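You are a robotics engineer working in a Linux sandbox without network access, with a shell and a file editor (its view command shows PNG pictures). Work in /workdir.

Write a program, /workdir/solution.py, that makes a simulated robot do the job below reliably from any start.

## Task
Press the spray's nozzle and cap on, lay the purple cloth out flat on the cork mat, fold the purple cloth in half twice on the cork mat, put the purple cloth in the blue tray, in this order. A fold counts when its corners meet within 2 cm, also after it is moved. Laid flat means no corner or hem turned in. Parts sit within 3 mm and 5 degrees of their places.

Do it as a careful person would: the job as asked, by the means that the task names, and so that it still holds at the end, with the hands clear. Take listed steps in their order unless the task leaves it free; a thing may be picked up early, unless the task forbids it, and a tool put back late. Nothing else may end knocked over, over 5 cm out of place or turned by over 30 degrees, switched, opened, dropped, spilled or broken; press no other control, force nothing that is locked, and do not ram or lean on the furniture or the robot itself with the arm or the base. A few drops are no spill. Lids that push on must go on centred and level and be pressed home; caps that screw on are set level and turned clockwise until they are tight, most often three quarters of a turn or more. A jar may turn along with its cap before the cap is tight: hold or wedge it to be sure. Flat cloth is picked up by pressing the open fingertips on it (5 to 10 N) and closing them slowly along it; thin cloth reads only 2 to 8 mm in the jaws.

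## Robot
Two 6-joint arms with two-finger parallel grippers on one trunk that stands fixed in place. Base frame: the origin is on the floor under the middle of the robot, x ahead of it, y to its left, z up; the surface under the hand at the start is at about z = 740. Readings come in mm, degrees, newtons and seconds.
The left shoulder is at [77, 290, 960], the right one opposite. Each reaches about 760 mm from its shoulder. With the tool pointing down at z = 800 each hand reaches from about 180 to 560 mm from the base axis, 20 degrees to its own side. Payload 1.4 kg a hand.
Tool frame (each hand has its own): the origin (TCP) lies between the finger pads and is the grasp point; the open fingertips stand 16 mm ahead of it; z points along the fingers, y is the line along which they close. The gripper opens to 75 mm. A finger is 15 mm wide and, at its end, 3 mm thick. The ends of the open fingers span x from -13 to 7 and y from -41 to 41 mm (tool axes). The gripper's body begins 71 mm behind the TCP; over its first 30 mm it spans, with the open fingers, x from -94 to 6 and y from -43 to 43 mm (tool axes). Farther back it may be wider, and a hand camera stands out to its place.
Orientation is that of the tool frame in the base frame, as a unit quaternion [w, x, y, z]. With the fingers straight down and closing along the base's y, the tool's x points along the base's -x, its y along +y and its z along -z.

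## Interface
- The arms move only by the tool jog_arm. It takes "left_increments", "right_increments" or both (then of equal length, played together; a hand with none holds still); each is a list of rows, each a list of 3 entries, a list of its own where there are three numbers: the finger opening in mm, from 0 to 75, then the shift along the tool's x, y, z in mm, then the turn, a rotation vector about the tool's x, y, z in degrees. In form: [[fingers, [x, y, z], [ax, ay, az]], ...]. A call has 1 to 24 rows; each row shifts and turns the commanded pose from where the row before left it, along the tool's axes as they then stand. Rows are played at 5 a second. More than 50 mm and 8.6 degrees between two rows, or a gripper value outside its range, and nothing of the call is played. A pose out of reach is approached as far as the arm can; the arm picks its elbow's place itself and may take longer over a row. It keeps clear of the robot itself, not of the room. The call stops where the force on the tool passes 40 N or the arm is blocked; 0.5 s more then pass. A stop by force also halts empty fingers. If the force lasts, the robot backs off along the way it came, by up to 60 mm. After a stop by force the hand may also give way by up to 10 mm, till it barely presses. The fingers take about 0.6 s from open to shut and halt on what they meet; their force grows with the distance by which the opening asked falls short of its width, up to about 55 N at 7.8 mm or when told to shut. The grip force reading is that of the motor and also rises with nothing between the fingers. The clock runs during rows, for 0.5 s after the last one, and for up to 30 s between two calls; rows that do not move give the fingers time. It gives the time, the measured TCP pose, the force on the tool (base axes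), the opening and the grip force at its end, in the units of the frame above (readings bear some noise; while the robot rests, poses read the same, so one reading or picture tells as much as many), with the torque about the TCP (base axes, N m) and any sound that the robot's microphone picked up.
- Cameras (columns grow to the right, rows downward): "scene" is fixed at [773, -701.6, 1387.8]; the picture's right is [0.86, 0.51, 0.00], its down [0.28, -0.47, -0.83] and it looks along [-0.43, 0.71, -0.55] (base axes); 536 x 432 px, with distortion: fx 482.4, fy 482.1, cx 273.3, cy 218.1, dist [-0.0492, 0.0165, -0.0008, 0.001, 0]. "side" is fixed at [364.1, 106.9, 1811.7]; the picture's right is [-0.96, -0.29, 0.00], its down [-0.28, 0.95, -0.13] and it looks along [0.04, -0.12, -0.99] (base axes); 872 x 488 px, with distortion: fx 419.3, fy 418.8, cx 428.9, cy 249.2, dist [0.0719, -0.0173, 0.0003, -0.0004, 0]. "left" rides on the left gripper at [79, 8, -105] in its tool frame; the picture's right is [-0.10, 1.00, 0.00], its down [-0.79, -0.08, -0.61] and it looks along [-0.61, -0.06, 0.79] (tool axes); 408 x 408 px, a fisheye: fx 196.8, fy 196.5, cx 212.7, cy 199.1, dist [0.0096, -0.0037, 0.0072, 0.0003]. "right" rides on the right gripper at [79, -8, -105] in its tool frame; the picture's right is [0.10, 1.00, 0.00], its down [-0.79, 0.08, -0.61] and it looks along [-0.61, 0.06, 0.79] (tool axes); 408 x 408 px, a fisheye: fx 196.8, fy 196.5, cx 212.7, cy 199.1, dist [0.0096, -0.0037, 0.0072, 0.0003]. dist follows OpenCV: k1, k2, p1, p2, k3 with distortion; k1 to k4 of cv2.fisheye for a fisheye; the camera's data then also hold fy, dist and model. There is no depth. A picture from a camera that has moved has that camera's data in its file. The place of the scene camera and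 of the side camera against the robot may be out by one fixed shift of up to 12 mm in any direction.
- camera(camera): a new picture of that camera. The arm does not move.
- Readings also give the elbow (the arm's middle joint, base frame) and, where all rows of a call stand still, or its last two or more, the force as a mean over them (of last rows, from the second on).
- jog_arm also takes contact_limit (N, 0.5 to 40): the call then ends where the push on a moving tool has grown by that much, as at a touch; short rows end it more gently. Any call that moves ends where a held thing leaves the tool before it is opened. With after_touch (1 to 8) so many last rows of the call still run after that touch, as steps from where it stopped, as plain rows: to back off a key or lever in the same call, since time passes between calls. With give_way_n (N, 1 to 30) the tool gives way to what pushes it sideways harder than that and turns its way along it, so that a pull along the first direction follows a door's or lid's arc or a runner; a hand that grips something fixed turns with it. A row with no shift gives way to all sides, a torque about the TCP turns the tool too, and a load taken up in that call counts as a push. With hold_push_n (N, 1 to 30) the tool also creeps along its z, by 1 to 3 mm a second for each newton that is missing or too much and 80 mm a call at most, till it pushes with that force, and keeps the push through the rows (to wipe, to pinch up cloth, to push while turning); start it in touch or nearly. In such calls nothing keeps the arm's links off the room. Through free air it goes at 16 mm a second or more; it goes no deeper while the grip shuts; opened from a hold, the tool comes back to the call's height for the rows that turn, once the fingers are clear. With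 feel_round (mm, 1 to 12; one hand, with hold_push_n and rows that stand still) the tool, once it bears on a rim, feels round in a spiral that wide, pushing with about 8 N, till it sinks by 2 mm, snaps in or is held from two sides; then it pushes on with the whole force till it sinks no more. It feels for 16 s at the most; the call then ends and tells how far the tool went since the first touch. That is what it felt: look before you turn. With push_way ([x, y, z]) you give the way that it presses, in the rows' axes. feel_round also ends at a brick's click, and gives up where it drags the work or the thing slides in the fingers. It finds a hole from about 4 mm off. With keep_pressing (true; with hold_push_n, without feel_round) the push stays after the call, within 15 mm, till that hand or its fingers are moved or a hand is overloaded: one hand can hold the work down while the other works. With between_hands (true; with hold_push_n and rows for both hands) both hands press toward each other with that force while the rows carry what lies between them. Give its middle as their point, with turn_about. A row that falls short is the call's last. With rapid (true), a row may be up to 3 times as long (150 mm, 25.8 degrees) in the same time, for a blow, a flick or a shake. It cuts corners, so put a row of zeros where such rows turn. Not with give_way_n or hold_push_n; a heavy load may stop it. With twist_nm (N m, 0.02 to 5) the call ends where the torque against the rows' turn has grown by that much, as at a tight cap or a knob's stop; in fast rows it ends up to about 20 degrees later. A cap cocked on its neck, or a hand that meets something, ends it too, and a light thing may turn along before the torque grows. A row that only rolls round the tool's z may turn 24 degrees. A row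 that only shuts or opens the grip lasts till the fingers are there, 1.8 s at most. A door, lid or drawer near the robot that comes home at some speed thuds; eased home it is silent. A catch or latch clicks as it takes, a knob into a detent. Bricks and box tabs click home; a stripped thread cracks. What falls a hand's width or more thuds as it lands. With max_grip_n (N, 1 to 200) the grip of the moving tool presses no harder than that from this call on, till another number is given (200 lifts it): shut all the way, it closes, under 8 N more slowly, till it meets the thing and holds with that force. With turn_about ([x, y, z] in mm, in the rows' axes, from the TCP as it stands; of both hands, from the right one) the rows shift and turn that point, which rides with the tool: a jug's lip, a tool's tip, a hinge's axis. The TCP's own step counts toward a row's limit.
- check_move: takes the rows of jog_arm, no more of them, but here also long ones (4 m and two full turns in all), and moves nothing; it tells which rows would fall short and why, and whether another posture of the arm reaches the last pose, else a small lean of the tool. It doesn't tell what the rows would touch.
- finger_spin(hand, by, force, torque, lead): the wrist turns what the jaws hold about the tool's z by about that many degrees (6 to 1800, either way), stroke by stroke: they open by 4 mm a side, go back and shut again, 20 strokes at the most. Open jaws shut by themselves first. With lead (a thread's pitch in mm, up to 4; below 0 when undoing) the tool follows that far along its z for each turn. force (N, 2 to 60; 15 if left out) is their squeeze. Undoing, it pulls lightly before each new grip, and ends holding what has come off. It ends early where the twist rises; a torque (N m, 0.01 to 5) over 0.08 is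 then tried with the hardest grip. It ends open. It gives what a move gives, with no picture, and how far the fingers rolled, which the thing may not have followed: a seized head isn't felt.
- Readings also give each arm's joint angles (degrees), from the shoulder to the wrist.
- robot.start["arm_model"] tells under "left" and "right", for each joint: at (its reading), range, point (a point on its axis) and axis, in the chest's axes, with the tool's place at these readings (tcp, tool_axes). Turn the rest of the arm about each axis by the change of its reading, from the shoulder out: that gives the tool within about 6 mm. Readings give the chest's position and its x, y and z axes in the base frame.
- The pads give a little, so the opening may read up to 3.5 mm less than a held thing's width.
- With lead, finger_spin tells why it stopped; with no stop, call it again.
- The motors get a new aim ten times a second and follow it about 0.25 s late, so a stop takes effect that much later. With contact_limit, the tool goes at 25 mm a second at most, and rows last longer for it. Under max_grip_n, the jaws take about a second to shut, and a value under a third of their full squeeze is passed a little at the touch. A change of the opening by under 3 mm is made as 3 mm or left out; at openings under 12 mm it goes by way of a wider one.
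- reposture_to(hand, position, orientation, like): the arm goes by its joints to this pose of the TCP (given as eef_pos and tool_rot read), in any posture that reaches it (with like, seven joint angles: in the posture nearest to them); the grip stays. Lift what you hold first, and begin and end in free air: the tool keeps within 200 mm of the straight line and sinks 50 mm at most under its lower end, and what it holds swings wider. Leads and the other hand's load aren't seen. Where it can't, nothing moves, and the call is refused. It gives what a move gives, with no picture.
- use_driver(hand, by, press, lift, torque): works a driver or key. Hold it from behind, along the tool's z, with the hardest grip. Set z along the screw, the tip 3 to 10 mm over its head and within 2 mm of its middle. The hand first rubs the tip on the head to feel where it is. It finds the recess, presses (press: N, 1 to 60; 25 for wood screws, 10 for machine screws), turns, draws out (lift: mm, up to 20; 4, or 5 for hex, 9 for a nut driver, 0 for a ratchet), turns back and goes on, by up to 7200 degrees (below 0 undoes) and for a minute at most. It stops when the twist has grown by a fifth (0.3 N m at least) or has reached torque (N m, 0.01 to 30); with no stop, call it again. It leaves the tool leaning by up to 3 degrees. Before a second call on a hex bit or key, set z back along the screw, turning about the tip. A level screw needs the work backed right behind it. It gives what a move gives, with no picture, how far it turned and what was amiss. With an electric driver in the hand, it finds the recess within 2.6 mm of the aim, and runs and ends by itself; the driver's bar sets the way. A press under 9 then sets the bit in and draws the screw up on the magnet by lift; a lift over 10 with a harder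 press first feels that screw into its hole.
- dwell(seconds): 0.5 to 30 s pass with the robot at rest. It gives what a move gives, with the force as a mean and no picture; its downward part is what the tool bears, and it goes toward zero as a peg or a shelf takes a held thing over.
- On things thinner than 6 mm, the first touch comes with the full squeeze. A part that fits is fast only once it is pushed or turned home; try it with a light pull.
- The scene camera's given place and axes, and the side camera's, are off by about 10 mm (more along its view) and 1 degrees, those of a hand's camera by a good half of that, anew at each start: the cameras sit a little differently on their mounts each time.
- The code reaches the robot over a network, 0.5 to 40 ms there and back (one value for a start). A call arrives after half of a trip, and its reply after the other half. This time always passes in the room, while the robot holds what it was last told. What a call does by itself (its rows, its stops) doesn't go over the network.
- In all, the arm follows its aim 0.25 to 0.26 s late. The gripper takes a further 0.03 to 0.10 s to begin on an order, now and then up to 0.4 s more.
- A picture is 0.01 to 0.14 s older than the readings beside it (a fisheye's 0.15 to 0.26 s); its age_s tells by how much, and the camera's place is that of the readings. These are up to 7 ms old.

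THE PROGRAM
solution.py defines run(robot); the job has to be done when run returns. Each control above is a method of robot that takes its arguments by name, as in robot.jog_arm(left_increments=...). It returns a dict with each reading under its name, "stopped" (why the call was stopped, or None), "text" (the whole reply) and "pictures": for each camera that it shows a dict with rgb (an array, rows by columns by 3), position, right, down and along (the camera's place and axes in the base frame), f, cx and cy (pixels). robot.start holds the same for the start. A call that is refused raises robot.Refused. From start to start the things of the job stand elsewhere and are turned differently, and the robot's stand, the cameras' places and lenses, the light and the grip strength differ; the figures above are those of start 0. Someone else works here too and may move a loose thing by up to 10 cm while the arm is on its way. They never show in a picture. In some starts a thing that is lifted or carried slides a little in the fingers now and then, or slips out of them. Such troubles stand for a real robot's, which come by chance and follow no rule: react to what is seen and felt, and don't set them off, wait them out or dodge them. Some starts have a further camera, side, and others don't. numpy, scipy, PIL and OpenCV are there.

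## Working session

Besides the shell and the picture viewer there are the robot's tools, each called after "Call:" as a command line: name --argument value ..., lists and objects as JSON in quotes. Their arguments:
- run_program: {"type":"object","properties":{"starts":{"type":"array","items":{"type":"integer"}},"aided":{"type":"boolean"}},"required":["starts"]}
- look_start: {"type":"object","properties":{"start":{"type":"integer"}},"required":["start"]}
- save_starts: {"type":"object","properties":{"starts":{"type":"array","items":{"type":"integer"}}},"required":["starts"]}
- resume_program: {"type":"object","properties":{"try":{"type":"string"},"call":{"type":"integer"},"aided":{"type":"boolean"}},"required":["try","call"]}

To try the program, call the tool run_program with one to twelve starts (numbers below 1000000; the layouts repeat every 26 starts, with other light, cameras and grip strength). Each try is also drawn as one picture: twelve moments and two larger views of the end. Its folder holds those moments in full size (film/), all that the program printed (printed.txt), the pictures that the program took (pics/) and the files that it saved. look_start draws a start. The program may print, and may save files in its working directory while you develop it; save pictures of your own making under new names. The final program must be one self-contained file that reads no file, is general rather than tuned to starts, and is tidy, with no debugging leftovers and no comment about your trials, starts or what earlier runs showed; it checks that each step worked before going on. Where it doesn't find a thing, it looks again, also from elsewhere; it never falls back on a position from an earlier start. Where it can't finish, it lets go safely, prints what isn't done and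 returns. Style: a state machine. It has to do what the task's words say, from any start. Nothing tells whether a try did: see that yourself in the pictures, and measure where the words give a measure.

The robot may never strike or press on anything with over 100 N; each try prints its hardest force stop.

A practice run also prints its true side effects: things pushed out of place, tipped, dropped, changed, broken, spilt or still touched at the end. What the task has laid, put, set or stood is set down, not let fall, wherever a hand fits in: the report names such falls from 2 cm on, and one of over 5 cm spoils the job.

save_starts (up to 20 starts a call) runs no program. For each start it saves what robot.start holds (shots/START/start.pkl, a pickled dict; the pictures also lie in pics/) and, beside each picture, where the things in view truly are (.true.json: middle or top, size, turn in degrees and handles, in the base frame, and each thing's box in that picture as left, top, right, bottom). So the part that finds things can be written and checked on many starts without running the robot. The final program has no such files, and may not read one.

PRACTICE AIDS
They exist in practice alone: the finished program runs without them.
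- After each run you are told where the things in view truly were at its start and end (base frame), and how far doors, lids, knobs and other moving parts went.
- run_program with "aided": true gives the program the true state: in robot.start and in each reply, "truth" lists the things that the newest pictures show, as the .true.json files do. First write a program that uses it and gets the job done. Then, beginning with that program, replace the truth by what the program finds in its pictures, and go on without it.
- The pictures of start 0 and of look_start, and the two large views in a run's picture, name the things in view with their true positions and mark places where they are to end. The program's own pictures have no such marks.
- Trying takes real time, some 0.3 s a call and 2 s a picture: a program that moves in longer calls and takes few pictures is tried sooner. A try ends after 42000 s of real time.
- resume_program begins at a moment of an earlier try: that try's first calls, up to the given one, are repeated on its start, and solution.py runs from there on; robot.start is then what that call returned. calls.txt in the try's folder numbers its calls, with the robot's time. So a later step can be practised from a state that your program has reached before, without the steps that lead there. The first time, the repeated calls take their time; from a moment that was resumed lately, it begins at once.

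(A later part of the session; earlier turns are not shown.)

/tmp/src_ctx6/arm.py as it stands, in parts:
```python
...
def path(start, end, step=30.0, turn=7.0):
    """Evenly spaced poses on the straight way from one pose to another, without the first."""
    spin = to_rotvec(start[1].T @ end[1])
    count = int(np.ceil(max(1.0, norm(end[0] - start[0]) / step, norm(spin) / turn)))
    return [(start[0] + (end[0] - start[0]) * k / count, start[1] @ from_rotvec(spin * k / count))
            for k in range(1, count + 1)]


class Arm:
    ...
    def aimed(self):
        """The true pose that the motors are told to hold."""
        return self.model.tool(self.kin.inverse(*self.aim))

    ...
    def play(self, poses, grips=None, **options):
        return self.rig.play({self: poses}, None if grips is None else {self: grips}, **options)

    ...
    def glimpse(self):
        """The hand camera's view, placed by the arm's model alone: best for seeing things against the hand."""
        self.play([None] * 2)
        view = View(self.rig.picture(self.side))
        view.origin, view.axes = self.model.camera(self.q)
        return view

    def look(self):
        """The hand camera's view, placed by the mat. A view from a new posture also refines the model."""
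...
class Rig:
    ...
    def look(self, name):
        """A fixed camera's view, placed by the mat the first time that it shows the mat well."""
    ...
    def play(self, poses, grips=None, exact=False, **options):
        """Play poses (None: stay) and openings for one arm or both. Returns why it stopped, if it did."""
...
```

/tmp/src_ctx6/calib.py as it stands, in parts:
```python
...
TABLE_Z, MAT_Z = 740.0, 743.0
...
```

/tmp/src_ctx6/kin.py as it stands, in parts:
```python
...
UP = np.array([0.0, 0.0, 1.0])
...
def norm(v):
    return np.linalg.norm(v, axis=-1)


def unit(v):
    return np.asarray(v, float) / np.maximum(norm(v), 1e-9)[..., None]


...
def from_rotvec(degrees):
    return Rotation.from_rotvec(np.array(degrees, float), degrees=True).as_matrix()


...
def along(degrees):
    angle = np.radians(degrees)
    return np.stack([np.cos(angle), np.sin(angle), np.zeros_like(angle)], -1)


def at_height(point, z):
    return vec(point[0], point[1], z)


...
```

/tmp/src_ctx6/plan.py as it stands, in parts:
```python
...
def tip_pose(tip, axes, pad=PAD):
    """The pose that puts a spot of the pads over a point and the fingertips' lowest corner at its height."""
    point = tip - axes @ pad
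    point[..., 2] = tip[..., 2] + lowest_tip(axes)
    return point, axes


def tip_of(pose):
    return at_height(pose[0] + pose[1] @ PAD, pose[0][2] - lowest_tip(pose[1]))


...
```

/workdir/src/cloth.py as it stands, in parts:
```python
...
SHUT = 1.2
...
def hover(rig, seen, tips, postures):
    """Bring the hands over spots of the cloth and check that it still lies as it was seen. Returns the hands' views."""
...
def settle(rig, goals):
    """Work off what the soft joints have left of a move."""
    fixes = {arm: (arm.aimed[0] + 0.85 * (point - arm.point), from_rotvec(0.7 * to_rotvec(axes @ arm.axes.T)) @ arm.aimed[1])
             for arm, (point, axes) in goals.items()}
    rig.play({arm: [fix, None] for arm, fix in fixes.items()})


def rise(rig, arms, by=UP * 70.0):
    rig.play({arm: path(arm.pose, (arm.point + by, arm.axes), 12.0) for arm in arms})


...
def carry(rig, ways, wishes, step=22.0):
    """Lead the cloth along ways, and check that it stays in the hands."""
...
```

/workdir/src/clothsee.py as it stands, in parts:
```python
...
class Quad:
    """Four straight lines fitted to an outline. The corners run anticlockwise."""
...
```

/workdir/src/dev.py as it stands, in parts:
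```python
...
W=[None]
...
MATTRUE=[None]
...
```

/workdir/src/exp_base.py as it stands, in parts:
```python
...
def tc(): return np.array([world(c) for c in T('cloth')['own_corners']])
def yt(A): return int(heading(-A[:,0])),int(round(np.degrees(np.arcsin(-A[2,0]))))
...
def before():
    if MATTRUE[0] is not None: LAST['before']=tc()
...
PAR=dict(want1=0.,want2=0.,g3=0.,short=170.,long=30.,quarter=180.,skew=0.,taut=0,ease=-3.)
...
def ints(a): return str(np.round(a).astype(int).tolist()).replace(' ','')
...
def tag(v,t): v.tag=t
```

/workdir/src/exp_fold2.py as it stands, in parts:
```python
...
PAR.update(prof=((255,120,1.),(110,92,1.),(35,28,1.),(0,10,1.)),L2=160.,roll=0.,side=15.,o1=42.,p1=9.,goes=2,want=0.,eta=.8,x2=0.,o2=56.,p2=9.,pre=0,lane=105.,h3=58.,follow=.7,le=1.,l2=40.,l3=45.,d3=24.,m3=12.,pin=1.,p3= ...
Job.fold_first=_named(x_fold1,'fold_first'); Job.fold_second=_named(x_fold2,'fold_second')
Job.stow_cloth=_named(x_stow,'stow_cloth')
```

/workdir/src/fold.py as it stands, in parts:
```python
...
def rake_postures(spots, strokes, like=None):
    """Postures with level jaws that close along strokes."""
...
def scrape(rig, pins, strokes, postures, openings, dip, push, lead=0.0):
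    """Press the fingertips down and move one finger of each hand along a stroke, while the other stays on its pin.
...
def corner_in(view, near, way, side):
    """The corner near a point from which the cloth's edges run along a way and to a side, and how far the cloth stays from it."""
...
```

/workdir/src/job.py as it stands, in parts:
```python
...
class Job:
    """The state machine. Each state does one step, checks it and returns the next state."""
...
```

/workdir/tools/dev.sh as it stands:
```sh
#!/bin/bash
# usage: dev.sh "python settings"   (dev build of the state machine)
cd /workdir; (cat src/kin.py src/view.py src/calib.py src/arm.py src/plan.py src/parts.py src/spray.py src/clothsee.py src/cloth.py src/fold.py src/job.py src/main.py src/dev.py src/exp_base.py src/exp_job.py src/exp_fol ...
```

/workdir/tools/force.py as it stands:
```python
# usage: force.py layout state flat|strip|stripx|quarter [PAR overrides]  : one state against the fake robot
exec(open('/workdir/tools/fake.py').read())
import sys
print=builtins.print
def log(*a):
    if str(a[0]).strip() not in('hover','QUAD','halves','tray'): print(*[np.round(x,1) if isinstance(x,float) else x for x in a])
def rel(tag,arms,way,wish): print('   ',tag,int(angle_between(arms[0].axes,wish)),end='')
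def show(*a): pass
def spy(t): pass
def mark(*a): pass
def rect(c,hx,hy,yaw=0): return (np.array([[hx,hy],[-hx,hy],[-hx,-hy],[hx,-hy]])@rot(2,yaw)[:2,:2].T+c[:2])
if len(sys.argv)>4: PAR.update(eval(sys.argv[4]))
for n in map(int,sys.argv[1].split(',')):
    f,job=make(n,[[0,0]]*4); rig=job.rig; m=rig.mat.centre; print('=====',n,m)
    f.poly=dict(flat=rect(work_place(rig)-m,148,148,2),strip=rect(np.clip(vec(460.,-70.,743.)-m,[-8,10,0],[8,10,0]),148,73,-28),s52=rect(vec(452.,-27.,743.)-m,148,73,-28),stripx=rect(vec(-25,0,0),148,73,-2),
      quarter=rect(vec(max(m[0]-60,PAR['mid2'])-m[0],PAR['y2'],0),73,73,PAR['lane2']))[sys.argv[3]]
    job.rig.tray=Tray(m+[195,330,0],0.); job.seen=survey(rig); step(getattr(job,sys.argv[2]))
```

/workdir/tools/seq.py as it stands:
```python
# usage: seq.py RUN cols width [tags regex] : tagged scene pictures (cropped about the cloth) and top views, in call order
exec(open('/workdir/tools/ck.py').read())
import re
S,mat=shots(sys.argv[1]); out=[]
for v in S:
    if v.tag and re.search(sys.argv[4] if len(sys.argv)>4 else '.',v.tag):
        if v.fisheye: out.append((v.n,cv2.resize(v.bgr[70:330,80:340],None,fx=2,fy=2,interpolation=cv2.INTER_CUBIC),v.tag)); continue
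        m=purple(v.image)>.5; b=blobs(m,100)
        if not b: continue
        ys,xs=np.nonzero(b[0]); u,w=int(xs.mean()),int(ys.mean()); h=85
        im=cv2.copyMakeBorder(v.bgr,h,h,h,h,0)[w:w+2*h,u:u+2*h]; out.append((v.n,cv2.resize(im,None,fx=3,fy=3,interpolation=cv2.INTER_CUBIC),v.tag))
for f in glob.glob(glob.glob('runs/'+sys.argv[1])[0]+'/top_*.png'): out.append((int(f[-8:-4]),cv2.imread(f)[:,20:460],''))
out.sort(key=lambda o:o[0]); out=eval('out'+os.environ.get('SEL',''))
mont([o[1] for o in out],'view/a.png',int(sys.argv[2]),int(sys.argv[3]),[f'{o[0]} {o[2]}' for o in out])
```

```bash
cd /workdir; for r in runs/06[1-3]*; do echo == $r; grep -v "hover\|TEXT" $r/dev.txt | cut -c1-220 | head -30; done
```

```text
== runs/061_start3
[214] VARIANT {}
[219] STATE fold_first 336.9
[219]    postures [(-90, 15), (89, 15)] 24
[225]    corner left [1,0,0] gap 2 1:[2,2,4]
[225]    corner right [-1,9,0] gap 6 2:[2,2,1]
[229]    scrape [('l', '[-2,-2,0]', 1.7, 11), ('r', '[-3,-3,0]', 2.8, 13)]
[230]     taken [('l', (-90, 15), 1.7, '1:[-2,7,15]'), ('r', (88, 14), 2.8, '2:[0,-5,17]')] all 
[232]     pulled [('l', (-89, 15), 1.7, '1:[2,8,14]'), ('r', (87, 14), 2.0, '2:[3,-8,15]')] all 
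[234]     apex [('l', (-90, 15), 1.7, '1:[-1,6,14]'), ('r', (88, 15), 2.0, '2:[1,-7,15]')] all 
[236]     late [('l', (-90, 15), 1.7, '1:[-1,6,14]'), ('r', (88, 14), 2.0, '2:[1,-6,15]')] all 
[240]    corner left [-14,2,0] gap 2 0:[1,0,1]
[240]    corner right [-13,4,0] gap 2 3:[1,-1,3]
[242]    wish [0, 0]
[246]     down l 0:[1,0,1] 1:[25,8,25] r 2:[23,7,25] 3:[1,-3,3]
[247]     down [('l', (-90, 15), 1.7, '1:[-1,7,14] 0:[23,15,-10]'), ('r', (88, 14), 2.0, '2:[1,-8,16] 3:[23,-17,-6]')] all 
[252]     rel0 l 0:[1,0,1] 1:[11,1,8] r 2:[6,-2,12] 3:[1,-4,2]
[257]     rel1 l 0:[1,0,1] 1:[11,1,8] r 2:[6,-2,12] 3:[1,-4,2]
[262]     risen l 0:[1,0,1] 1:[11,1,8] r 2:[6,-2,12] 3:[1,-4,2]
[263] STATE check_first 377.3
[268]    QUAD fold1 area 0.5 sides [150.1 297.2 145.6 294.1] gaps [4.4 2.5 5.4 3. ] wob 3.9
[268]    TRUE fold1 0.5 top 759.0 sides [ 12. 289.  11. 291.] z [ 1.  8. 12.  2.]
[268]    MISS1 [[0,1],[3,2]] ['[10,0,-7]', '[5,-2,-10]']
[269] CHECKPOINT fold_second t 382.8 call 269
[269] END 382.8 {'finding the mat': 1, 'finding the tray': 1, 'laying the cloth flat': 6}
== runs/062_start3
[214] VARIANT {'dir': 180.0, 'pull': 0, 'gc': (((19, 19), (26, 26)), ((19, 19), (26, 26)))}
[219] STATE fold_first 336.9
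[219]    postures [(-46, 33), (43, 22)] 21
[225]    corner left [3,3,0] gap 3 0:[1,-5,1]
[225]    corner right [-6,-5,0] gap 0 3:[9,4,2]
[229]    scrape [('l', '[3,6,-2]', 1.7, 7), ('r', '[4,1,-3]', 2.0, 10)]
[230]     taken [('l', (-45, 34), 1.7, '0:[2,-7,3]'), ('r', (42, 22), 2.0, '3:[3,5,5]')] all 
[232]     apex [('l', (-80, 35), 1.7, '0:[0,-4,0]'), ('r', (77, 24), 2.0, '3:[-1,1,1]')] all 
[234]     late [('l', (-120, 36), 1.7, '0:[-4,-1,0]'), ('r', (130, 24), 2.0, '3:[-4,-1,1]')] all 
[238]    corner left [-2,1,0] gap 2 1:[7,1,4]
[238]    corner right [-4,8,0] gap 8 2:[7,5,1]
[240]    wish [15, 1]
[244]     down l 0:[22,19,11] 1:[6,-1,5] r 2:[5,3,1] 3:[25,22,10]
[245]     down [('l', (-122, 35), 1.7, '0:[-4,-1,1] 1:[12,-21,-5]'), ('r', (131, 23), 2.0, '3:[-4,0,0] 2:[16,18,-9]')] all 
[250]     rel0 l 0:[34,11,17] 1:[6,-1,3] r 2:[5,3,1] 3:[19,19,18]
[255]     rel1 l 0:[18,20,21] 1:[6,-2,2] r 2:[5,3,1] 3:[19,19,18]
[260]     risen l 0:[18,20,21] 1:[6,-2,2] r 2:[5,3,1] 3:[19,19,18]
[261] STATE check_first 373.9
[266]    QUAD fold1 area 0.48 sides [151.  297.2 141.8 290.8] gaps [8.7 6.9 5.5 5.2] wob 6.1
[266]    TRUE fold1 0.48 top 764.0 sides [ 31. 286.  27. 248.] z [21.  2.  1. 18.]
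[266]    MISS1 [[0,1],[3,2]] ['[12,-22,19]', '[14,16,17]']
[267] CHECKPOINT fold_second t 380.6 call 267
[267] END 380.6 {'finding the mat': 1, 'finding the tray': 1, 'laying the cloth flat': 6}
== runs/063_start3
[214] VARIANT {'gc': (((45, 14), (55, 0)), ((45, 14), (55, 0))), 'rel': [(70.0, 25.0, 4.0), (70.0, 15.0, 30.0)]}
[219] STATE fold_first 336.9
[219]    postures [(-90, 15), (89, 15)] 24
[225]    corner left [1,-1,0] gap 1 1:[2,3,4]
[225]    corner right [-1,9,0] gap 6 2:[2,2,1]
[229]    scrape [('l', '[-4,-2,0]', 2.5, 10), ('r', '[-4,-2,0]', 2.5, 16)]
[230]     taken [('l', (-90, 15), 2.5, '1:[-2,3,1]'), ('r', (89, 14), 2.5, '2:[0,-5,3]')] all 
[232]     pulled [('l', (-91, 15), 2.5, '1:[0,5,0]'), ('r', (87, 14), 2.5, '2:[2,-7,1]')] all 
[234]     apex [('l', (-89, 15), 2.5, '1:[0,5,-1]'), ('r', (88, 15), 2.5, '2:[0,-6,1]')] all 
[236]     late [('l', (-89, 15), 2.5, '1:[-1,4,0]'), ('r', (88, 14), 2.5, '2:[1,-5,1]')] all 
[240]    corner left [4,-5,0] gap 2 0:[1,-1,1]
[240]    corner right [0,-2,0] gap 2 3:[0,0,3]
[242]    wish [0, 0]
[246]     down l 0:[1,-1,1] 1:[45,10,11] r 2:[46,8,13] 3:[0,-1,4]
[247]     down [('l', (-90, 15), 2.5, '1:[0,4,0] 0:[44,16,-10]'), ('r', (88, 14), 2.5, '2:[0,-6,3] 3:[46,-14,-6]')] all 
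[252]     rel0 l 0:[1,-1,1] 1:[51,11,22] r 2:[28,8,32] 3:[0,-2,3]
[257]     rel1 l 0:[1,-1,1] 1:[48,13,31] r 2:[15,9,24] 3:[0,-2,3]
[262]     risen l 0:[1,-1,1] 1:[48,13,31] r 2:[15,9,24] 3:[0,-2,3]
[263] STATE check_first 376.9
[268]    QUAD fold1 area 0.48 sides [139.3 291.7 149.7 294. ] gaps [5.5 2.6 3.1 6.5] wob 4.9
[268]    TRUE fold1 0.48 top 777.0 sides [ 57. 268.  28. 291.] z [ 1. 31. 24.  3.]
[268]    MISS1 [[0,1],[3,2]] ['[47,14,-30]', '[15,-11,-21]']
[269] CHECKPOINT fold_second t 382.4 call 269
[269] END 382.4 {'finding the mat': 1, 'finding the tray': 1, 'laying the cloth flat': 6}
```

```bash
cd /workdir; tools/py tools/seq.py 061_start3 5 300 'taken|apex|late|down|rel0|risen'
```

```text
(no output)
```

View /workdir/view/a.png

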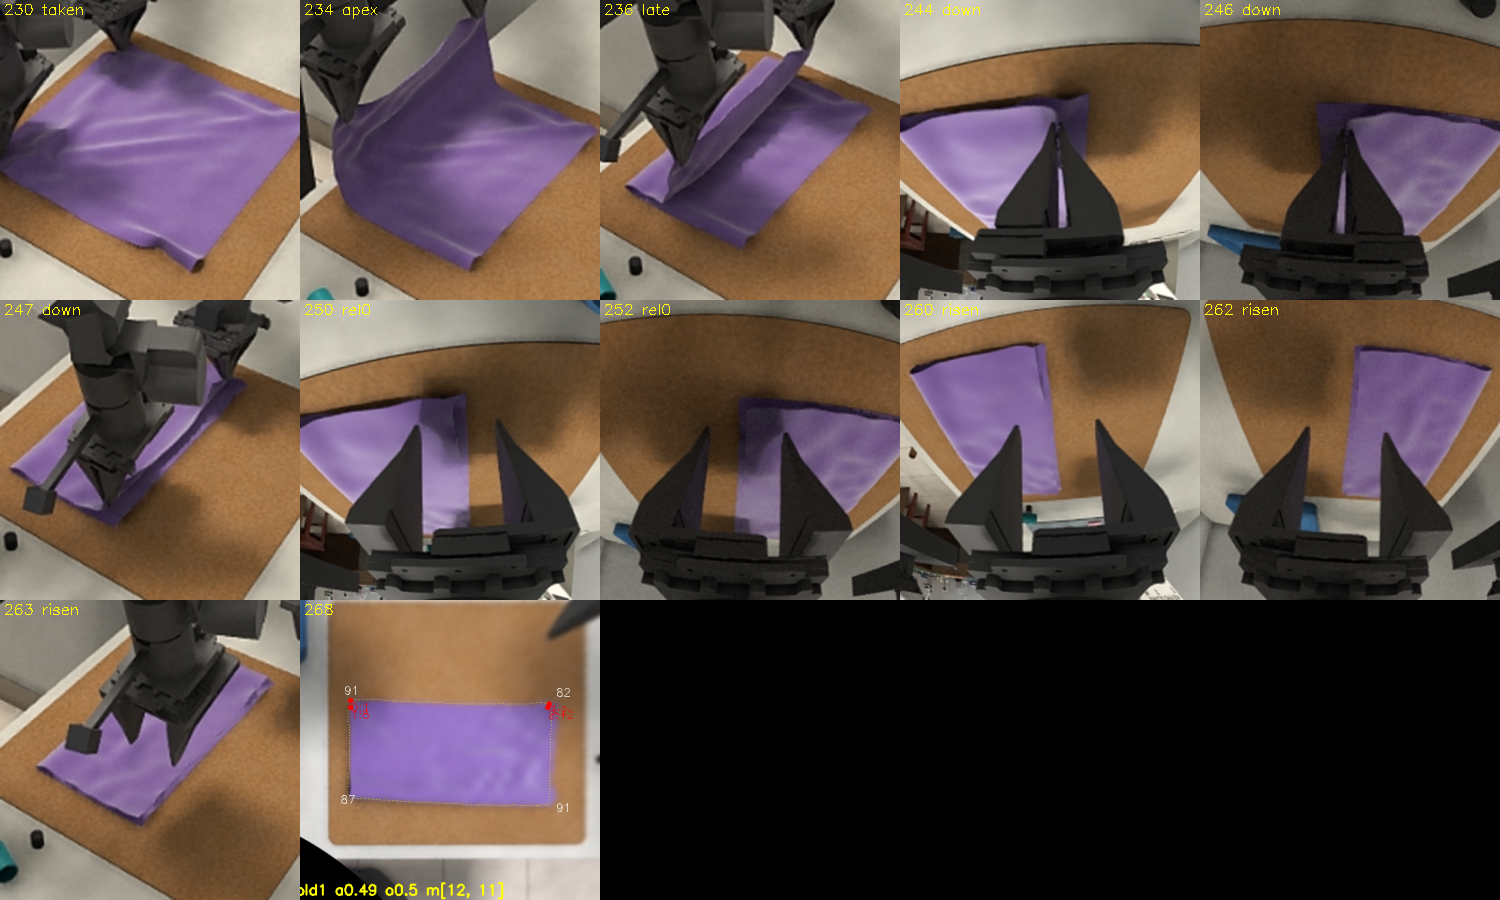

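```bash
cd /workdir; cat > src/exp_classic.py <<'E'

class Hold:
    def __init__(self, corner, way, side, depth, inset):
        self.corner, self.way, self.side, self.depth, self.inset = corner, way, side, depth, inset
    @property
    def pin(self): return self.corner + self.way * self.depth + self.side * self.inset
    def refine(self, view):
        corner, gap = corner_in(view, self.corner, self.way, self.side)
        tag(view, 'corner'); log('   corner', ints([(corner - self.corner) @ self.way, (corner - self.corner) @ self.side]), 'gap', round(gap), at_corner(self, corner))
        self.corner = corner
def at_corner(hold, e=None):
    if MATTRUE[0] is None: return ''
    C = tc(); e = hold.corner if e is None else e
    d = np.column_stack([(C - e) @ hold.way, (C - e) @ hold.side, C[:, 2] - e[2]]); return ' '.join(f'{i}:{ints(d[i])}' for i in range(4) if norm(d[i]) < 80)
def lying(tag, holds, pic=True):
    if MATTRUE[0] is None: return
    W[0].rig.look('scene').tag = tag
    for a in holds:
        if pic: a.glimpse().tag = tag
    log('   ', tag, *[f'{a.side[0]} w{a.width} {yt(a.axes)} ' + at_corner(h) for a, h in holds.items()])
def held(tag, holds):
    if MATTRUE[0] is None: return
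    W[0].rig.look('scene').tag = tag
    log('   ', tag, *[f'{a.side[0]} w{a.width} {yt(a.axes)} ' + at_corner(h, tip_of(a.pose)) for a, h in holds.items()])

def holds_at(quad, way, side, depth, inset):
    axis = np.abs(unit(quad.ways) @ way).argmax() % 2
    way, side = (unit(v) * np.sign(v @ d) for v, d in ((quad.ways[axis] - quad.ways[axis + 2], way), (quad.ways[1 - axis] - quad.ways[3 - axis], side)))
    side = np.cross(UP, way) * np.sign(np.cross(UP, way) @ side)
    return [Hold(quad.corners[(quad.corners @ (w + side)).argmin()], w, side, depth, inset) for w in (way, -way)]

def classic(rig, seen, holds, goals, layers):
    arms = list(holds); opening = max(h.depth for h in holds.values()) + PAR['out']
    strokes = {a: h.way * opening for a, h in holds.items()}
    tips = {a: h.pin - strokes[a] / 2.0 for a, h in holds.items()}
    postures = rake_postures(tips, strokes)
    for a, view in hover(rig, seen, tips, postures).items(): holds[a].refine(view)
    scrape(rig, {a: h.pin for a, h in holds.items()}, strokes, postures, (opening, SHUT), PAR['dips'][layers - 1], PAR['push'], PAR['lead'])
    held('taken', holds)
    first = {a: a.axes for a in arms}
    start = {a: at_height(tip_of(a.pose), MAT_Z) for a in arms}
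    pull = PAR['pulls'][layers - 1]
    if pull:
        carry(rig, {a: [start[a] - holds[a].way * pull * k / 3 + UP * 22. for k in (.1, 1, 2, 3)] for a in arms}, {a: [first[a]] * 4 for a in arms}, 14.)
        for a in arms: start[a] = start[a] - holds[a].way * pull; goals[a].corner = goals[a].corner - holds[a].way * pull
    def wish(a, share): return from_rotvec(np.cross(UP, holds[a].way) * PAR['leanx'] * share) @ first[a]
    def targets(): return {a: g.pin - g.way * PAR['overs'][layers - 1] for a, g in goals.items()}
    def go(stages, step=16.):
        end = targets()
        carry(rig, {a: [start[a] + (end[a] - start[a]) * s + UP * h for s, h, _ in stages] for a in arms}, {a: [wish(a, t) for _, _, t in stages] for a in arms}, step)
    top = PAR['top']
    go([(.04, 35., 0.)]); held('lifted', holds)
    if layers == 2:
        arms[0].glimpse().tag = 'lifted'
        if MATTRUE[0] is not None and sorted(norm(tc() - tip_of(arms[0].pose)))[1] > PAR['g2c'][1] + 22 or PAR['short_test']: return
    go([(.2, .62 * top, .15), (.42, top, .4)]); held('apex', holds)
    go([(.6, .85 * top, .7), (.78, .55 * top, 1.)]); held('late', holds)
    for a in arms: goals[a].refine(a.glimpse())
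    height = PAR['hx'] + layers * 2.
    go([(.9, 32., 1.), (1., height, 1.)], 10.)
    settle(rig, {a: tip_pose(p + UP * height, a.aimed[1]) for a, p in targets().items()})
    lying('down', goals)
    for k, (opening, forward, up) in enumerate(PAR['rel']):
        rig.play({a: [(a.aimed[0] + (holds[a].way * forward + UP * up) * i / 6., a.aimed[1]) for i in range(1, 7)] for a in arms},
                 {a: np.linspace(a.grip, opening, 7)[1:] for a in arms})
        lying(f'rel{k}', goals, k == 0)
    rise(rig, arms, UP * 60.)

def fold_first(self):
    before(); rig = self.rig; quad = Quad(self.seen)
    pairs = {a: holds_at(quad, along(0.), along(-90. * a.kin.sign), *PAR['g1c']) for a in rig.arms}
    classic(rig, self.seen, *({a: p[k] for a, p in pairs.items()} for k in (0, 1)), 1)
    return self.check_first
def fold_second(self):
    rig = self.rig
    hold, goal = holds_at(Quad(self.seen), along(-90.), along(180.), *PAR['g2c'])
    classic(rig, self.seen, {self.right: hold}, {self.right: goal}, 2)
    return self.check_second
Job.fold_first, Job.fold_second = fold_first, fold_second
PAR.update(pulls=(110., 0.), g1c=(24., 14.), g2c=(24., 35.), out=10., dips=(1.3, 2.6), push=8., leanx=0., overs=(7., 7.), top=115., hx=8., rel=[(50., 15., 4.), (50., 10., 30.)], short_test=0)
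E
sed -i "s/,'fold_second')/)/" /tmp/fl
EXTRA=src/exp_classic.py tools/dev.sh "$(cat /tmp/fl)"; sed -i "s/stripx=rect/stripy=rect(vec(-45,12,0),74,148,1),stripx=rect/" tools/force.py; tools/py tools/force.py 3,1 fold_second stripy 2>&1 | tail -30; tools/py tools/force.py 3 fold_first flat 2>&1 | tail
EXTRA=src/exp_classic.py tools/dev.sh "$(cat /tmp/fl);CHECK=('stow_cloth',);TAG='l';VARIANTS=[{},dict(g2c=(28.,20.),dips=(0,4.5)),dict(g2c=(22.,50.),dips=(0,4.5))]"
```

```text
===== 3 [488. -20. 743.]
   postures [(0, 40)] 25
   corner [-2,2] gap 1 
   scrape [('r', '[11,-9,-13]', 2.5, 0)]
   corner [-2,1] gap 1 
>> fold_second -> check_second cpu 0.8
===== 1 [538. -70. 743.]
   postures [(0, 38)] 20
   corner [-2,1] gap 1 
   scrape [('r', '[11,-10,-13]', 2.5, 0)]
   corner [-1,1] gap 1 
>> fold_second -> check_second cpu 0.7
===== 3 [488. -20. 743.]
   postures [(-87, 15), (92, 15)] 23
   corner [-1,-2] gap 1 
   corner [-1,-3] gap 1 
   scrape [('l', '[2,3,-2]', 2.5, 0), ('r', '[2,-2,-2]', 2.5, 0)]
   corner [-70,-3] gap 2 
   corner [-71,-3] gap 1 
   FAKE out of reach left [580.  137.  804.2] -2.6
>> fold_first -> check_first cpu 2.3
```

Call:
resume_program --try "061_start3" --call 269 --aided true

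```text
start 3: the program ran to its end; ended at 420 s after 42 calls; force stops 0; side effects: none; picture: runs/064_start3/film.png
truly, at the start (base frame, mm): screen spray bottle middle [352.0, -407.0, 797.0], turned -98.0 degrees; black spray nozzle middle [435.0, -234.0, 748.0], turned -66.0 degrees; teal spray cap middle [425.0, -281.0, 753.0], turned -25.0 degrees; purple cloth middle [435.0, 336.0, 760.0], its own corners [[512.0, 374.0, 743.0], [502.0, 288.0, 742.0], [373.0, 289.0, 741.0], [401.0, 379.0, 793.0]], 24% lying open; cork mat top [488.0, -20.0, 743.0], turned -90.0 degrees; blue tray top [683.0, 310.0, 744.0], turned -90.0 degrees; new display middle [441.0, -406.0, 755.0], turned -90.0 degrees; cracked display middle [508.0, -557.0, 775.0], turned -90.0 degrees; blue keypad cover middle [508.0, -583.0, 777.0], turned -90.0 degrees; small parts board middle [513.0, -406.0, 746.0], turned -90.0 degrees
truly, at the end (base frame, mm): screen spray bottle middle [352.0, -407.0, 797.0], turned -98.0 degrees; black spray nozzle middle [435.0, -234.0, 748.0], turned -66.0 degrees; teal spray cap middle [425.0, -281.0, 753.0], turned -25.0 degrees; purple cloth middle [454.0, -79.0, 751.0], its own corners [[522.0, -113.0, 768.0], [511.0, -156.0, 763.0], [521.0, -142.0, 746.0], [513.0, -155.0, 744.0]], 25% lying open; cork mat top [488.0, -20.0, 743.0], turned -90.0 degrees; blue tray top [683.0, 310.0, 744.0], turned -90.0 degrees; new display middle [441.0, -406.0, 755.0], turned -90.0 degrees; small parts board middle [513.0, -406.0, 746.0], turned -90.0 degrees; blue tray middle [683.0, 310.0, 755.0], turned -90.0 degrees
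```

Call:
resume_program --try "061_start3" --call 269 --aided true

```text
start 3: the program ran to its end; ended at 420 s after 41 calls; force stops 0; side effects: none; picture: runs/065_start3/film.png
truly, at the start (base frame, mm): screen spray bottle middle [352.0, -407.0, 797.0], turned -98.0 degrees; black spray nozzle middle [435.0, -234.0, 748.0], turned -66.0 degrees; teal spray cap middle [425.0, -281.0, 753.0], turned -25.0 degrees; purple cloth middle [435.0, 336.0, 760.0], its own corners [[512.0, 374.0, 743.0], [502.0, 288.0, 742.0], [373.0, 289.0, 741.0], [401.0, 379.0, 793.0]], 24% lying open; cork mat top [488.0, -20.0, 743.0], turned -90.0 degrees; blue tray top [683.0, 310.0, 744.0], turned -90.0 degrees; new display middle [441.0, -406.0, 755.0], turned -90.0 degrees; cracked display middle [508.0, -557.0, 775.0], turned -90.0 degrees; blue keypad cover middle [508.0, -583.0, 777.0], turned -90.0 degrees; small parts board middle [513.0, -406.0, 746.0], turned -90.0 degrees
truly, at the end (base frame, mm): screen spray bottle middle [352.0, -407.0, 797.0], turned -98.0 degrees; black spray nozzle middle [435.0, -234.0, 748.0], turned -66.0 degrees; teal spray cap middle [425.0, -281.0, 753.0], turned -25.0 degrees; purple cloth middle [459.0, -52.0, 749.0], its own corners [[525.0, 109.0, 771.0], [521.0, -145.0, 761.0], [511.0, -153.0, 750.0], [514.0, -156.0, 744.0]], 36% lying open; cork mat top [488.0, -20.0, 743.0], turned -90.0 degrees; blue tray top [683.0, 310.0, 744.0], turned -90.0 degrees; new display middle [441.0, -406.0, 755.0], turned -90.0 degrees; small parts board middle [513.0, -406.0, 746.0], turned -90.0 degrees; blue tray middle [683.0, 310.0, 755.0], turned -90.0 degrees
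```

Call:
resume_program --try "061_start3" --call 269 --aided true

```text
start 3: the program ran to its end; ended at 420 s after 41 calls; force stops 0; side effects: none; picture: runs/066_start3/film.png
truly, at the start (base frame, mm): screen spray bottle middle [352.0, -407.0, 797.0], turned -98.0 degrees; black spray nozzle middle [435.0, -234.0, 748.0], turned -66.0 degrees; teal spray cap middle [425.0, -281.0, 753.0], turned -25.0 degrees; purple cloth middle [435.0, 336.0, 760.0], its own corners [[512.0, 374.0, 743.0], [502.0, 288.0, 742.0], [373.0, 289.0, 741.0], [401.0, 379.0, 793.0]], 24% lying open; cork mat top [488.0, -20.0, 743.0], turned -90.0 degrees; blue tray top [683.0, 310.0, 744.0], turned -90.0 degrees; new display middle [441.0, -406.0, 755.0], turned -90.0 degrees; cracked display middle [508.0, -557.0, 775.0], turned -90.0 degrees; blue keypad cover middle [508.0, -583.0, 777.0], turned -90.0 degrees; small parts board middle [513.0, -406.0, 746.0], turned -90.0 degrees
truly, at the end (base frame, mm): screen spray bottle middle [352.0, -407.0, 797.0], turned -98.0 degrees; black spray nozzle middle [435.0, -234.0, 748.0], turned -66.0 degrees; teal spray cap middle [425.0, -281.0, 753.0], turned -25.0 degrees; purple cloth middle [469.0, -54.0, 751.0], its own corners [[562.0, 83.0, 752.0], [586.0, -92.0, 754.0], [509.0, -153.0, 750.0], [514.0, -155.0, 744.0]], 40% lying open; cork mat top [488.0, -20.0, 743.0], turned -90.0 degrees; blue tray top [683.0, 310.0, 744.0], turned -90.0 degrees; new display middle [441.0, -406.0, 755.0], turned -90.0 degrees; small parts board middle [513.0, -406.0, 746.0], turned -90.0 degrees; blue tray middle [683.0, 310.0, 755.0], turned -90.0 degrees
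```

```bash
cd /workdir; for r in runs/06[4-6]*; do echo == $r; grep -v "hover\|TEXT\|STATE\|END\|postures" $r/dev.txt | cut -c1-220 | head -30; done
```

```text
== runs/064_start3
[269] VARIANT {}
[278]    corner [2,-1] gap 4 0:[0,2,1] 1:[1,12,8]
[282]    scrape [('r', '[-5,2,0]', 2.2, 6)]
[283]     taken r w2.2 (2, 44) 0:[-11,-26,1] 1:[-12,-14,3]
[285]     lifted r w2.2 (2, 43) 0:[-21,-21,-9] 1:[-10,-14,-1]
[289]     apex r w2.2 (2, 44) 0:[-23,-20,0] 1:[-11,-14,-1]
[291]     late r w2.2 (2, 43) 0:[-21,-23,1] 1:[-10,-14,-1]
[293]    corner [7,-22] gap 6 2:[15,15,12] 3:[-3,21,1]
[298]     down r w2.2 (2, 45) 0:[37,10,24] 1:[29,18,15] 2:[10,13,2] 3:[-4,21,1]
[302]     rel0 r w49.6 (3, 44) 0:[40,16,21] 1:[2,23,25] 2:[9,14,4] 3:[-5,22,1]
[304]     rel1 r w49.6 (2, 45) 0:[38,14,25] 1:[-6,24,20] 2:[9,14,3] 3:[-5,22,1]
[310]    QUAD fold2 area 0.24 sides [146.2 154.5 156.9 133.6] gaps [1.9 6.7 8.1 7.8] wob 5.3
[310]    TRUE fold2 0.25 top 788.0 sides [45. 24. 15. 49.] z [25. 20.  3.  1.]
[310]    MISS2 fold2 max 49 first ['[11,43,5]', '[-8,-13,-2]'] second ['[-9,-42,-24]', '[10,14,-17]']
[311] CHECKPOINT stow_cloth t 420.3 call 311
== runs/065_start3
[269] VARIANT {'g2c': (28.0, 20.0), 'dips': (0, 4.5)}
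[278]    corner [3,0] gap 4 0:[0,1,1] 1:[1,11,8]
[282]    scrape [('r', '[-3,-1,-3]', 6.2, 9)]
[283]     taken r w6.2 (9, 45) 0:[-6,-24,4] 1:[-5,-15,9]
[285]     lifted r w1.4 (9, 45) 0:[-9,-25,-28] 1:[-1,-14,6]
[289]     apex r w1.4 (8, 45) 1:[-2,-14,6]
[291]     late r w1.4 (8, 44) 1:[-2,-14,5]
[293]    corner [-6,-10] gap 1 2:[10,12,9] 3:[8,8,1]
[298]     down r w1.4 (9, 45) 1:[23,5,19] 2:[10,10,6] 3:[7,7,1]
[302]     rel0 r w50.1 (8, 45) 1:[25,11,27] 2:[11,12,11] 3:[7,8,1]
[304]     rel1 r w50.1 (8, 46) 1:[18,2,18] 2:[10,11,7] 3:[7,8,1]
[310]    QUAD fold2 area 0.35 sides [153.6 275.8 229.3 116.5] gaps [ 1.5  5.8 13.3  3.4] wob 8.0
[310]    TRUE fold2 0.36 top 775.0 sides [254.  17.   7. 267.] z [28. 18.  7.  1.]
[310]    MISS2 fold2 max 266 first ['[3,254,10]', '[3,-3,-6]'] second ['[-10,-265,-27]', '[-10,-8,-11]']
[310] PRINT the second fold's corners do not meet: laying it out again
== runs/066_start3
[269] VARIANT {'g2c': (22.0, 50.0), 'dips': (0, 4.5)}
[278]    corner [2,-2] gap 4 0:[0,4,1] 1:[1,14,8]
[282]    scrape [('r', '[0,0,-2]', 4.2, 10)]
[283]     taken r w4.2 (7, 40) 0:[-19,-45,3] 1:[-21,-30,10]
[285]     lifted r w1.7 (0, 41) 0:[-35,-44,-28] 1:[-13,-33,-7]
[289]     apex r w1.7 (6, 40) 1:[-27,-18,-3]
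[291]     late r w1.7 (7, 40) 1:[-27,-19,-5]
[293]    corner [52,-69] gap 0 
[298]     down r w1.7 (6, 40) 1:[44,33,12]
[302]     rel0 r w49.8 (7, 40) 1:[34,12,24]
[304]     rel1 r w49.8 (6, 41) 1:[16,-2,11]
[310]    QUAD fold2 area 0.37 sides [107.4 186.3 258.  242.9] gaps [ 6.2  7.3 36.3 23.7] wob 39.7
[310]    TRUE fold2 0.4 top 782.0 sides [177.  98.   8. 243.] z [ 9. 11.  7.  1.]
[310]    MISS2 fold2 max 242 first ['[-24,175,-2]', '[5,-2,-6]'] second ['[-48,-238,-8]', '[-77,-61,-4]']
[310] PRINT the second fold's corners do not meet: laying it out again
```

```bash
cd /workdir; tools/py tools/seq.py 064_start3 5 300
```

```text
(no output)
```

View /workdir/view/a.png

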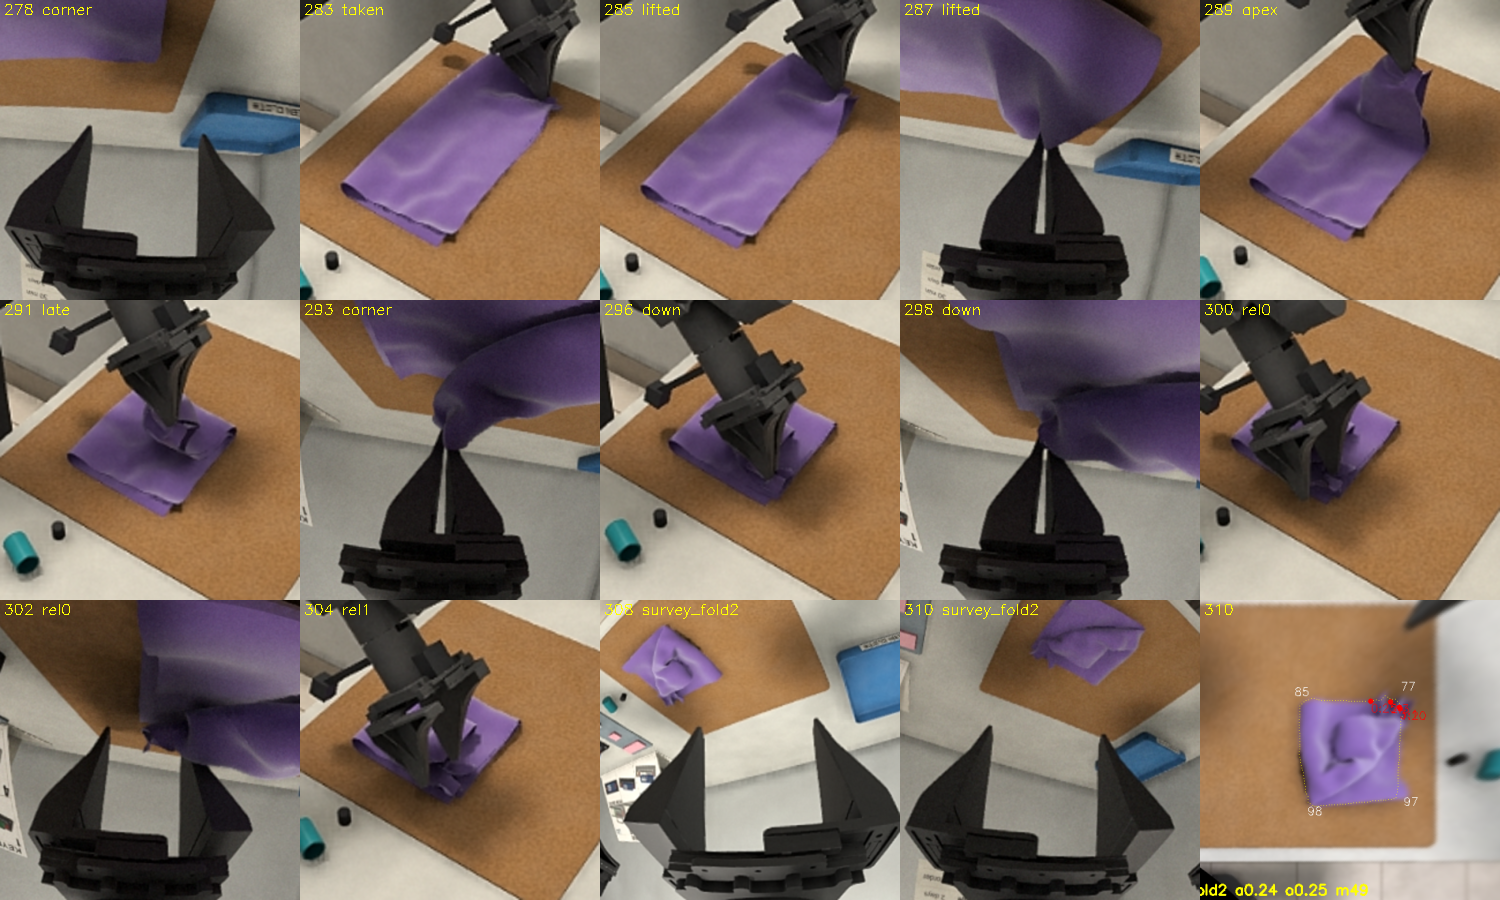

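```bash
cd /workdir
cat > src/exp_two.py <<'E'

def fold_second(self):
    rig = self.rig; quad = Quad(self.seen)
    holds = {a: holds_at(quad, along(-90. * a.kin.sign), along(180.), *PAR['g2c'])[0] for a in rig.arms}
    opening = PAR['g2c'][0] + PAR['out']
    strokes = {a: h.way * opening for a, h in holds.items()}
    tips = {a: h.pin - strokes[a] / 2.0 for a, h in holds.items()}
    postures = rake_postures(tips, strokes)
    for a, view in hover(rig, self.seen, tips, postures).items(): holds[a].refine(view)
    for go in range(2):
        scrape(rig, {a: h.pin for a, h in holds.items()}, strokes, postures, (opening, SHUT), PAR['dips'][1], PAR['push'], PAR['lead'])
        held('taken', holds)
        rise(rig, rig.arms, UP * 35.); held('lifted', holds)
        for a in rig.arms: a.glimpse().tag = 'lifted'
        rig.play({a: path(a.aimed, tip_pose(h.pin + UP * 10, postures[a]), 10.) + [None] for a, h in holds.items()})
        rig.play({a: [(a.aimed[0] + (-holds[a].way * 15 + UP * 4) * i / 6., a.aimed[1]) for i in range(1, 7)] for a in rig.arms}, {a: np.linspace(SHUT, 50., 7)[1:] for a in rig.arms})
        rise(rig, rig.arms, UP * 40.); lying('back', holds, False)
Job.fold_second = fold_second
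E
EXTRA="src/exp_classic.py src/exp_two.py" tools/dev.sh "$(cat /tmp/fl)"; tools/py tools/force.py 3 fold_second stripy 2>&1 | tail -8
EXTRA="src/exp_classic.py src/exp_two.py" tools/dev.sh "$(cat /tmp/fl);TAG='m';VARIANTS=[dict(g2c=(24.,20.)),dict(g2c=(31.,20.)),dict(g2c=(24.,20.),dips=(0,3.6),push=12.)]"
```

```text
===== 3 [488. -20. 743.]
   postures [(0, 15), (0, 15)] 8
   corner [-1,0] gap 1 
   corner [-3,1] gap 1 
   scrape [('l', '[3,-6,-5]', 2.5, 0), ('r', '[4,6,-5]', 2.5, 0)]
   scrape [('l', '[3,-6,-5]', 2.5, 0), ('r', '[4,6,-5]', 2.5, 0)]
>> fold_second -> None cpu 1.1
```

Call:
resume_program --try "061_start3" --call 269 --aided true

```text
start 3: the program ran to its end; ended at 420 s after 41 calls; force stops 0; side effects: none; picture: runs/067_start3/film.png
truly, at the start (base frame, mm): screen spray bottle middle [352.0, -407.0, 797.0], turned -98.0 degrees; black spray nozzle middle [435.0, -234.0, 748.0], turned -66.0 degrees; teal spray cap middle [425.0, -281.0, 753.0], turned -25.0 degrees; purple cloth middle [435.0, 336.0, 760.0], its own corners [[512.0, 374.0, 743.0], [502.0, 288.0, 742.0], [373.0, 289.0, 741.0], [401.0, 379.0, 793.0]], 24% lying open; cork mat top [488.0, -20.0, 743.0], turned -90.0 degrees; blue tray top [683.0, 310.0, 744.0], turned -90.0 degrees; new display middle [441.0, -406.0, 755.0], turned -90.0 degrees; cracked display middle [508.0, -557.0, 775.0], turned -90.0 degrees; blue keypad cover middle [508.0, -583.0, 777.0], turned -90.0 degrees; small parts board middle [513.0, -406.0, 746.0], turned -90.0 degrees
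truly, at the end (base frame, mm): screen spray bottle middle [352.0, -407.0, 797.0], turned -98.0 degrees; black spray nozzle middle [435.0, -234.0, 748.0], turned -66.0 degrees; teal spray cap middle [425.0, -281.0, 753.0], turned -25.0 degrees; purple cloth middle [449.0, -12.0, 747.0], its own corners [[521.0, 135.0, 748.0], [518.0, 129.0, 754.0], [514.0, -153.0, 758.0], [522.0, -150.0, 744.0]], 50% lying open; cork mat top [488.0, -20.0, 743.0], turned -90.0 degrees; blue tray top [683.0, 310.0, 744.0], turned -90.0 degrees; blue tray middle [683.0, 310.0, 755.0], turned -90.0 degrees; small parts board middle [513.0, -406.0, 746.0], turned -90.0 degrees; new display middle [441.0, -406.0, 755.0], turned -90.0 degrees; cracked display middle [508.0, -557.0, 775.0], turned -90.0 degrees; blue keypad cover middle [508.0, -583.0, 777.0], turned -90.0 degrees
```

Call:
resume_program --try "061_start3" --call 269 --aided true

```text
start 3: the program ran to its end; ended at 421 s after 41 calls; force stops 0; side effects: none; picture: runs/068_start3/film.png
truly, at the start (base frame, mm): screen spray bottle middle [352.0, -407.0, 797.0], turned -98.0 degrees; black spray nozzle middle [435.0, -234.0, 748.0], turned -66.0 degrees; teal spray cap middle [425.0, -281.0, 753.0], turned -25.0 degrees; purple cloth middle [435.0, 336.0, 760.0], its own corners [[512.0, 374.0, 743.0], [502.0, 288.0, 742.0], [373.0, 289.0, 741.0], [401.0, 379.0, 793.0]], 24% lying open; cork mat top [488.0, -20.0, 743.0], turned -90.0 degrees; blue tray top [683.0, 310.0, 744.0], turned -90.0 degrees; new display middle [441.0, -406.0, 755.0], turned -90.0 degrees; cracked display middle [508.0, -557.0, 775.0], turned -90.0 degrees; blue keypad cover middle [508.0, -583.0,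 777.0], turned -90.0 degrees; small parts board middle [513.0, -406.0, 746.0], turned -90.0 degrees
truly, at the end (base frame, mm): screen spray bottle middle [352.0, -407.0, 797.0], turned -98.0 degrees; black spray nozzle middle [435.0, -234.0, 748.0], turned -66.0 degrees; teal spray cap middle [425.0, -281.0, 753.0], turned -25.0 degrees; purple cloth middle [451.0, -8.0, 747.0], its own corners [[523.0, 134.0, 747.0], [506.0, 126.0, 760.0], [517.0, -146.0, 758.0], [512.0, -155.0, 744.0]], 48% lying open; cork mat top [488.0, -20.0, 743.0], turned -90.0 degrees; blue tray top [683.0, 310.0, 744.0], turned -90.0 degrees; blue tray middle [683.0, 310.0, 755.0], turned -90.0 degrees; small parts board middle [513.0, -406.0, 746.0], turned -90.0 degrees; new display middle [441.0, -406.0, 755.0], turned -90.0 degrees; cracked display middle [508.0, -557.0, 775.0], turned -90.0 degrees; blue keypad cover middle [508.0, -583.0, 777.0], turned -90.0 degrees
```

Call:
resume_program --try "061_start3" --call 269 --aided true

```text
start 3: the program ran to its end; ended at 420 s after 41 calls; force stops 0; side effects: none; picture: runs/069_start3/film.png
truly, at the start (base frame, mm): screen spray bottle middle [352.0, -407.0, 797.0], turned -98.0 degrees; black spray nozzle middle [435.0, -234.0, 748.0], turned -66.0 degrees; teal spray cap middle [425.0, -281.0, 753.0], turned -25.0 degrees; purple cloth middle [435.0, 336.0, 760.0], its own corners [[512.0, 374.0, 743.0], [502.0, 288.0, 742.0], [373.0, 289.0, 741.0], [401.0, 379.0, 793.0]], 24% lying open; cork mat top [488.0, -20.0, 743.0], turned -90.0 degrees; blue tray top [683.0, 310.0, 744.0], turned -90.0 degrees; new display middle [441.0, -406.0, 755.0], turned -90.0 degrees; cracked display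 middle [508.0, -557.0, 775.0], turned -90.0 degrees; blue keypad cover middle [508.0, -583.0, 777.0], turned -90.0 degrees; small parts board middle [513.0, -406.0, 746.0], turned -90.0 degrees
truly, at the end (base frame, mm): screen spray bottle middle [352.0, -407.0, 797.0], turned -98.0 degrees; black spray nozzle middle [435.0, -234.0, 748.0], turned -66.0 degrees; teal spray cap middle [425.0, -281.0, 753.0], turned -25.0 degrees; purple cloth middle [450.0, -14.0, 747.0], its own corners [[522.0, 134.0, 744.0], [523.0, 129.0, 748.0], [515.0, -159.0, 758.0], [520.0, -153.0, 745.0]], 50% lying open; cork mat top [488.0, -20.0, 743.0], turned -90.0 degrees; blue tray top [683.0, 310.0, 744.0], turned -90.0 degrees; blue tray middle [683.0, 310.0, 755.0], turned -90.0 degrees; small parts board middle [513.0, -406.0, 746.0], turned -90.0 degrees; new display middle [441.0, -406.0, 755.0], turned -90.0 degrees; cracked display middle [508.0, -557.0, 775.0], turned -90.0 degrees; blue keypad cover middle [508.0, -583.0, 777.0], turned -90.0 degrees
```

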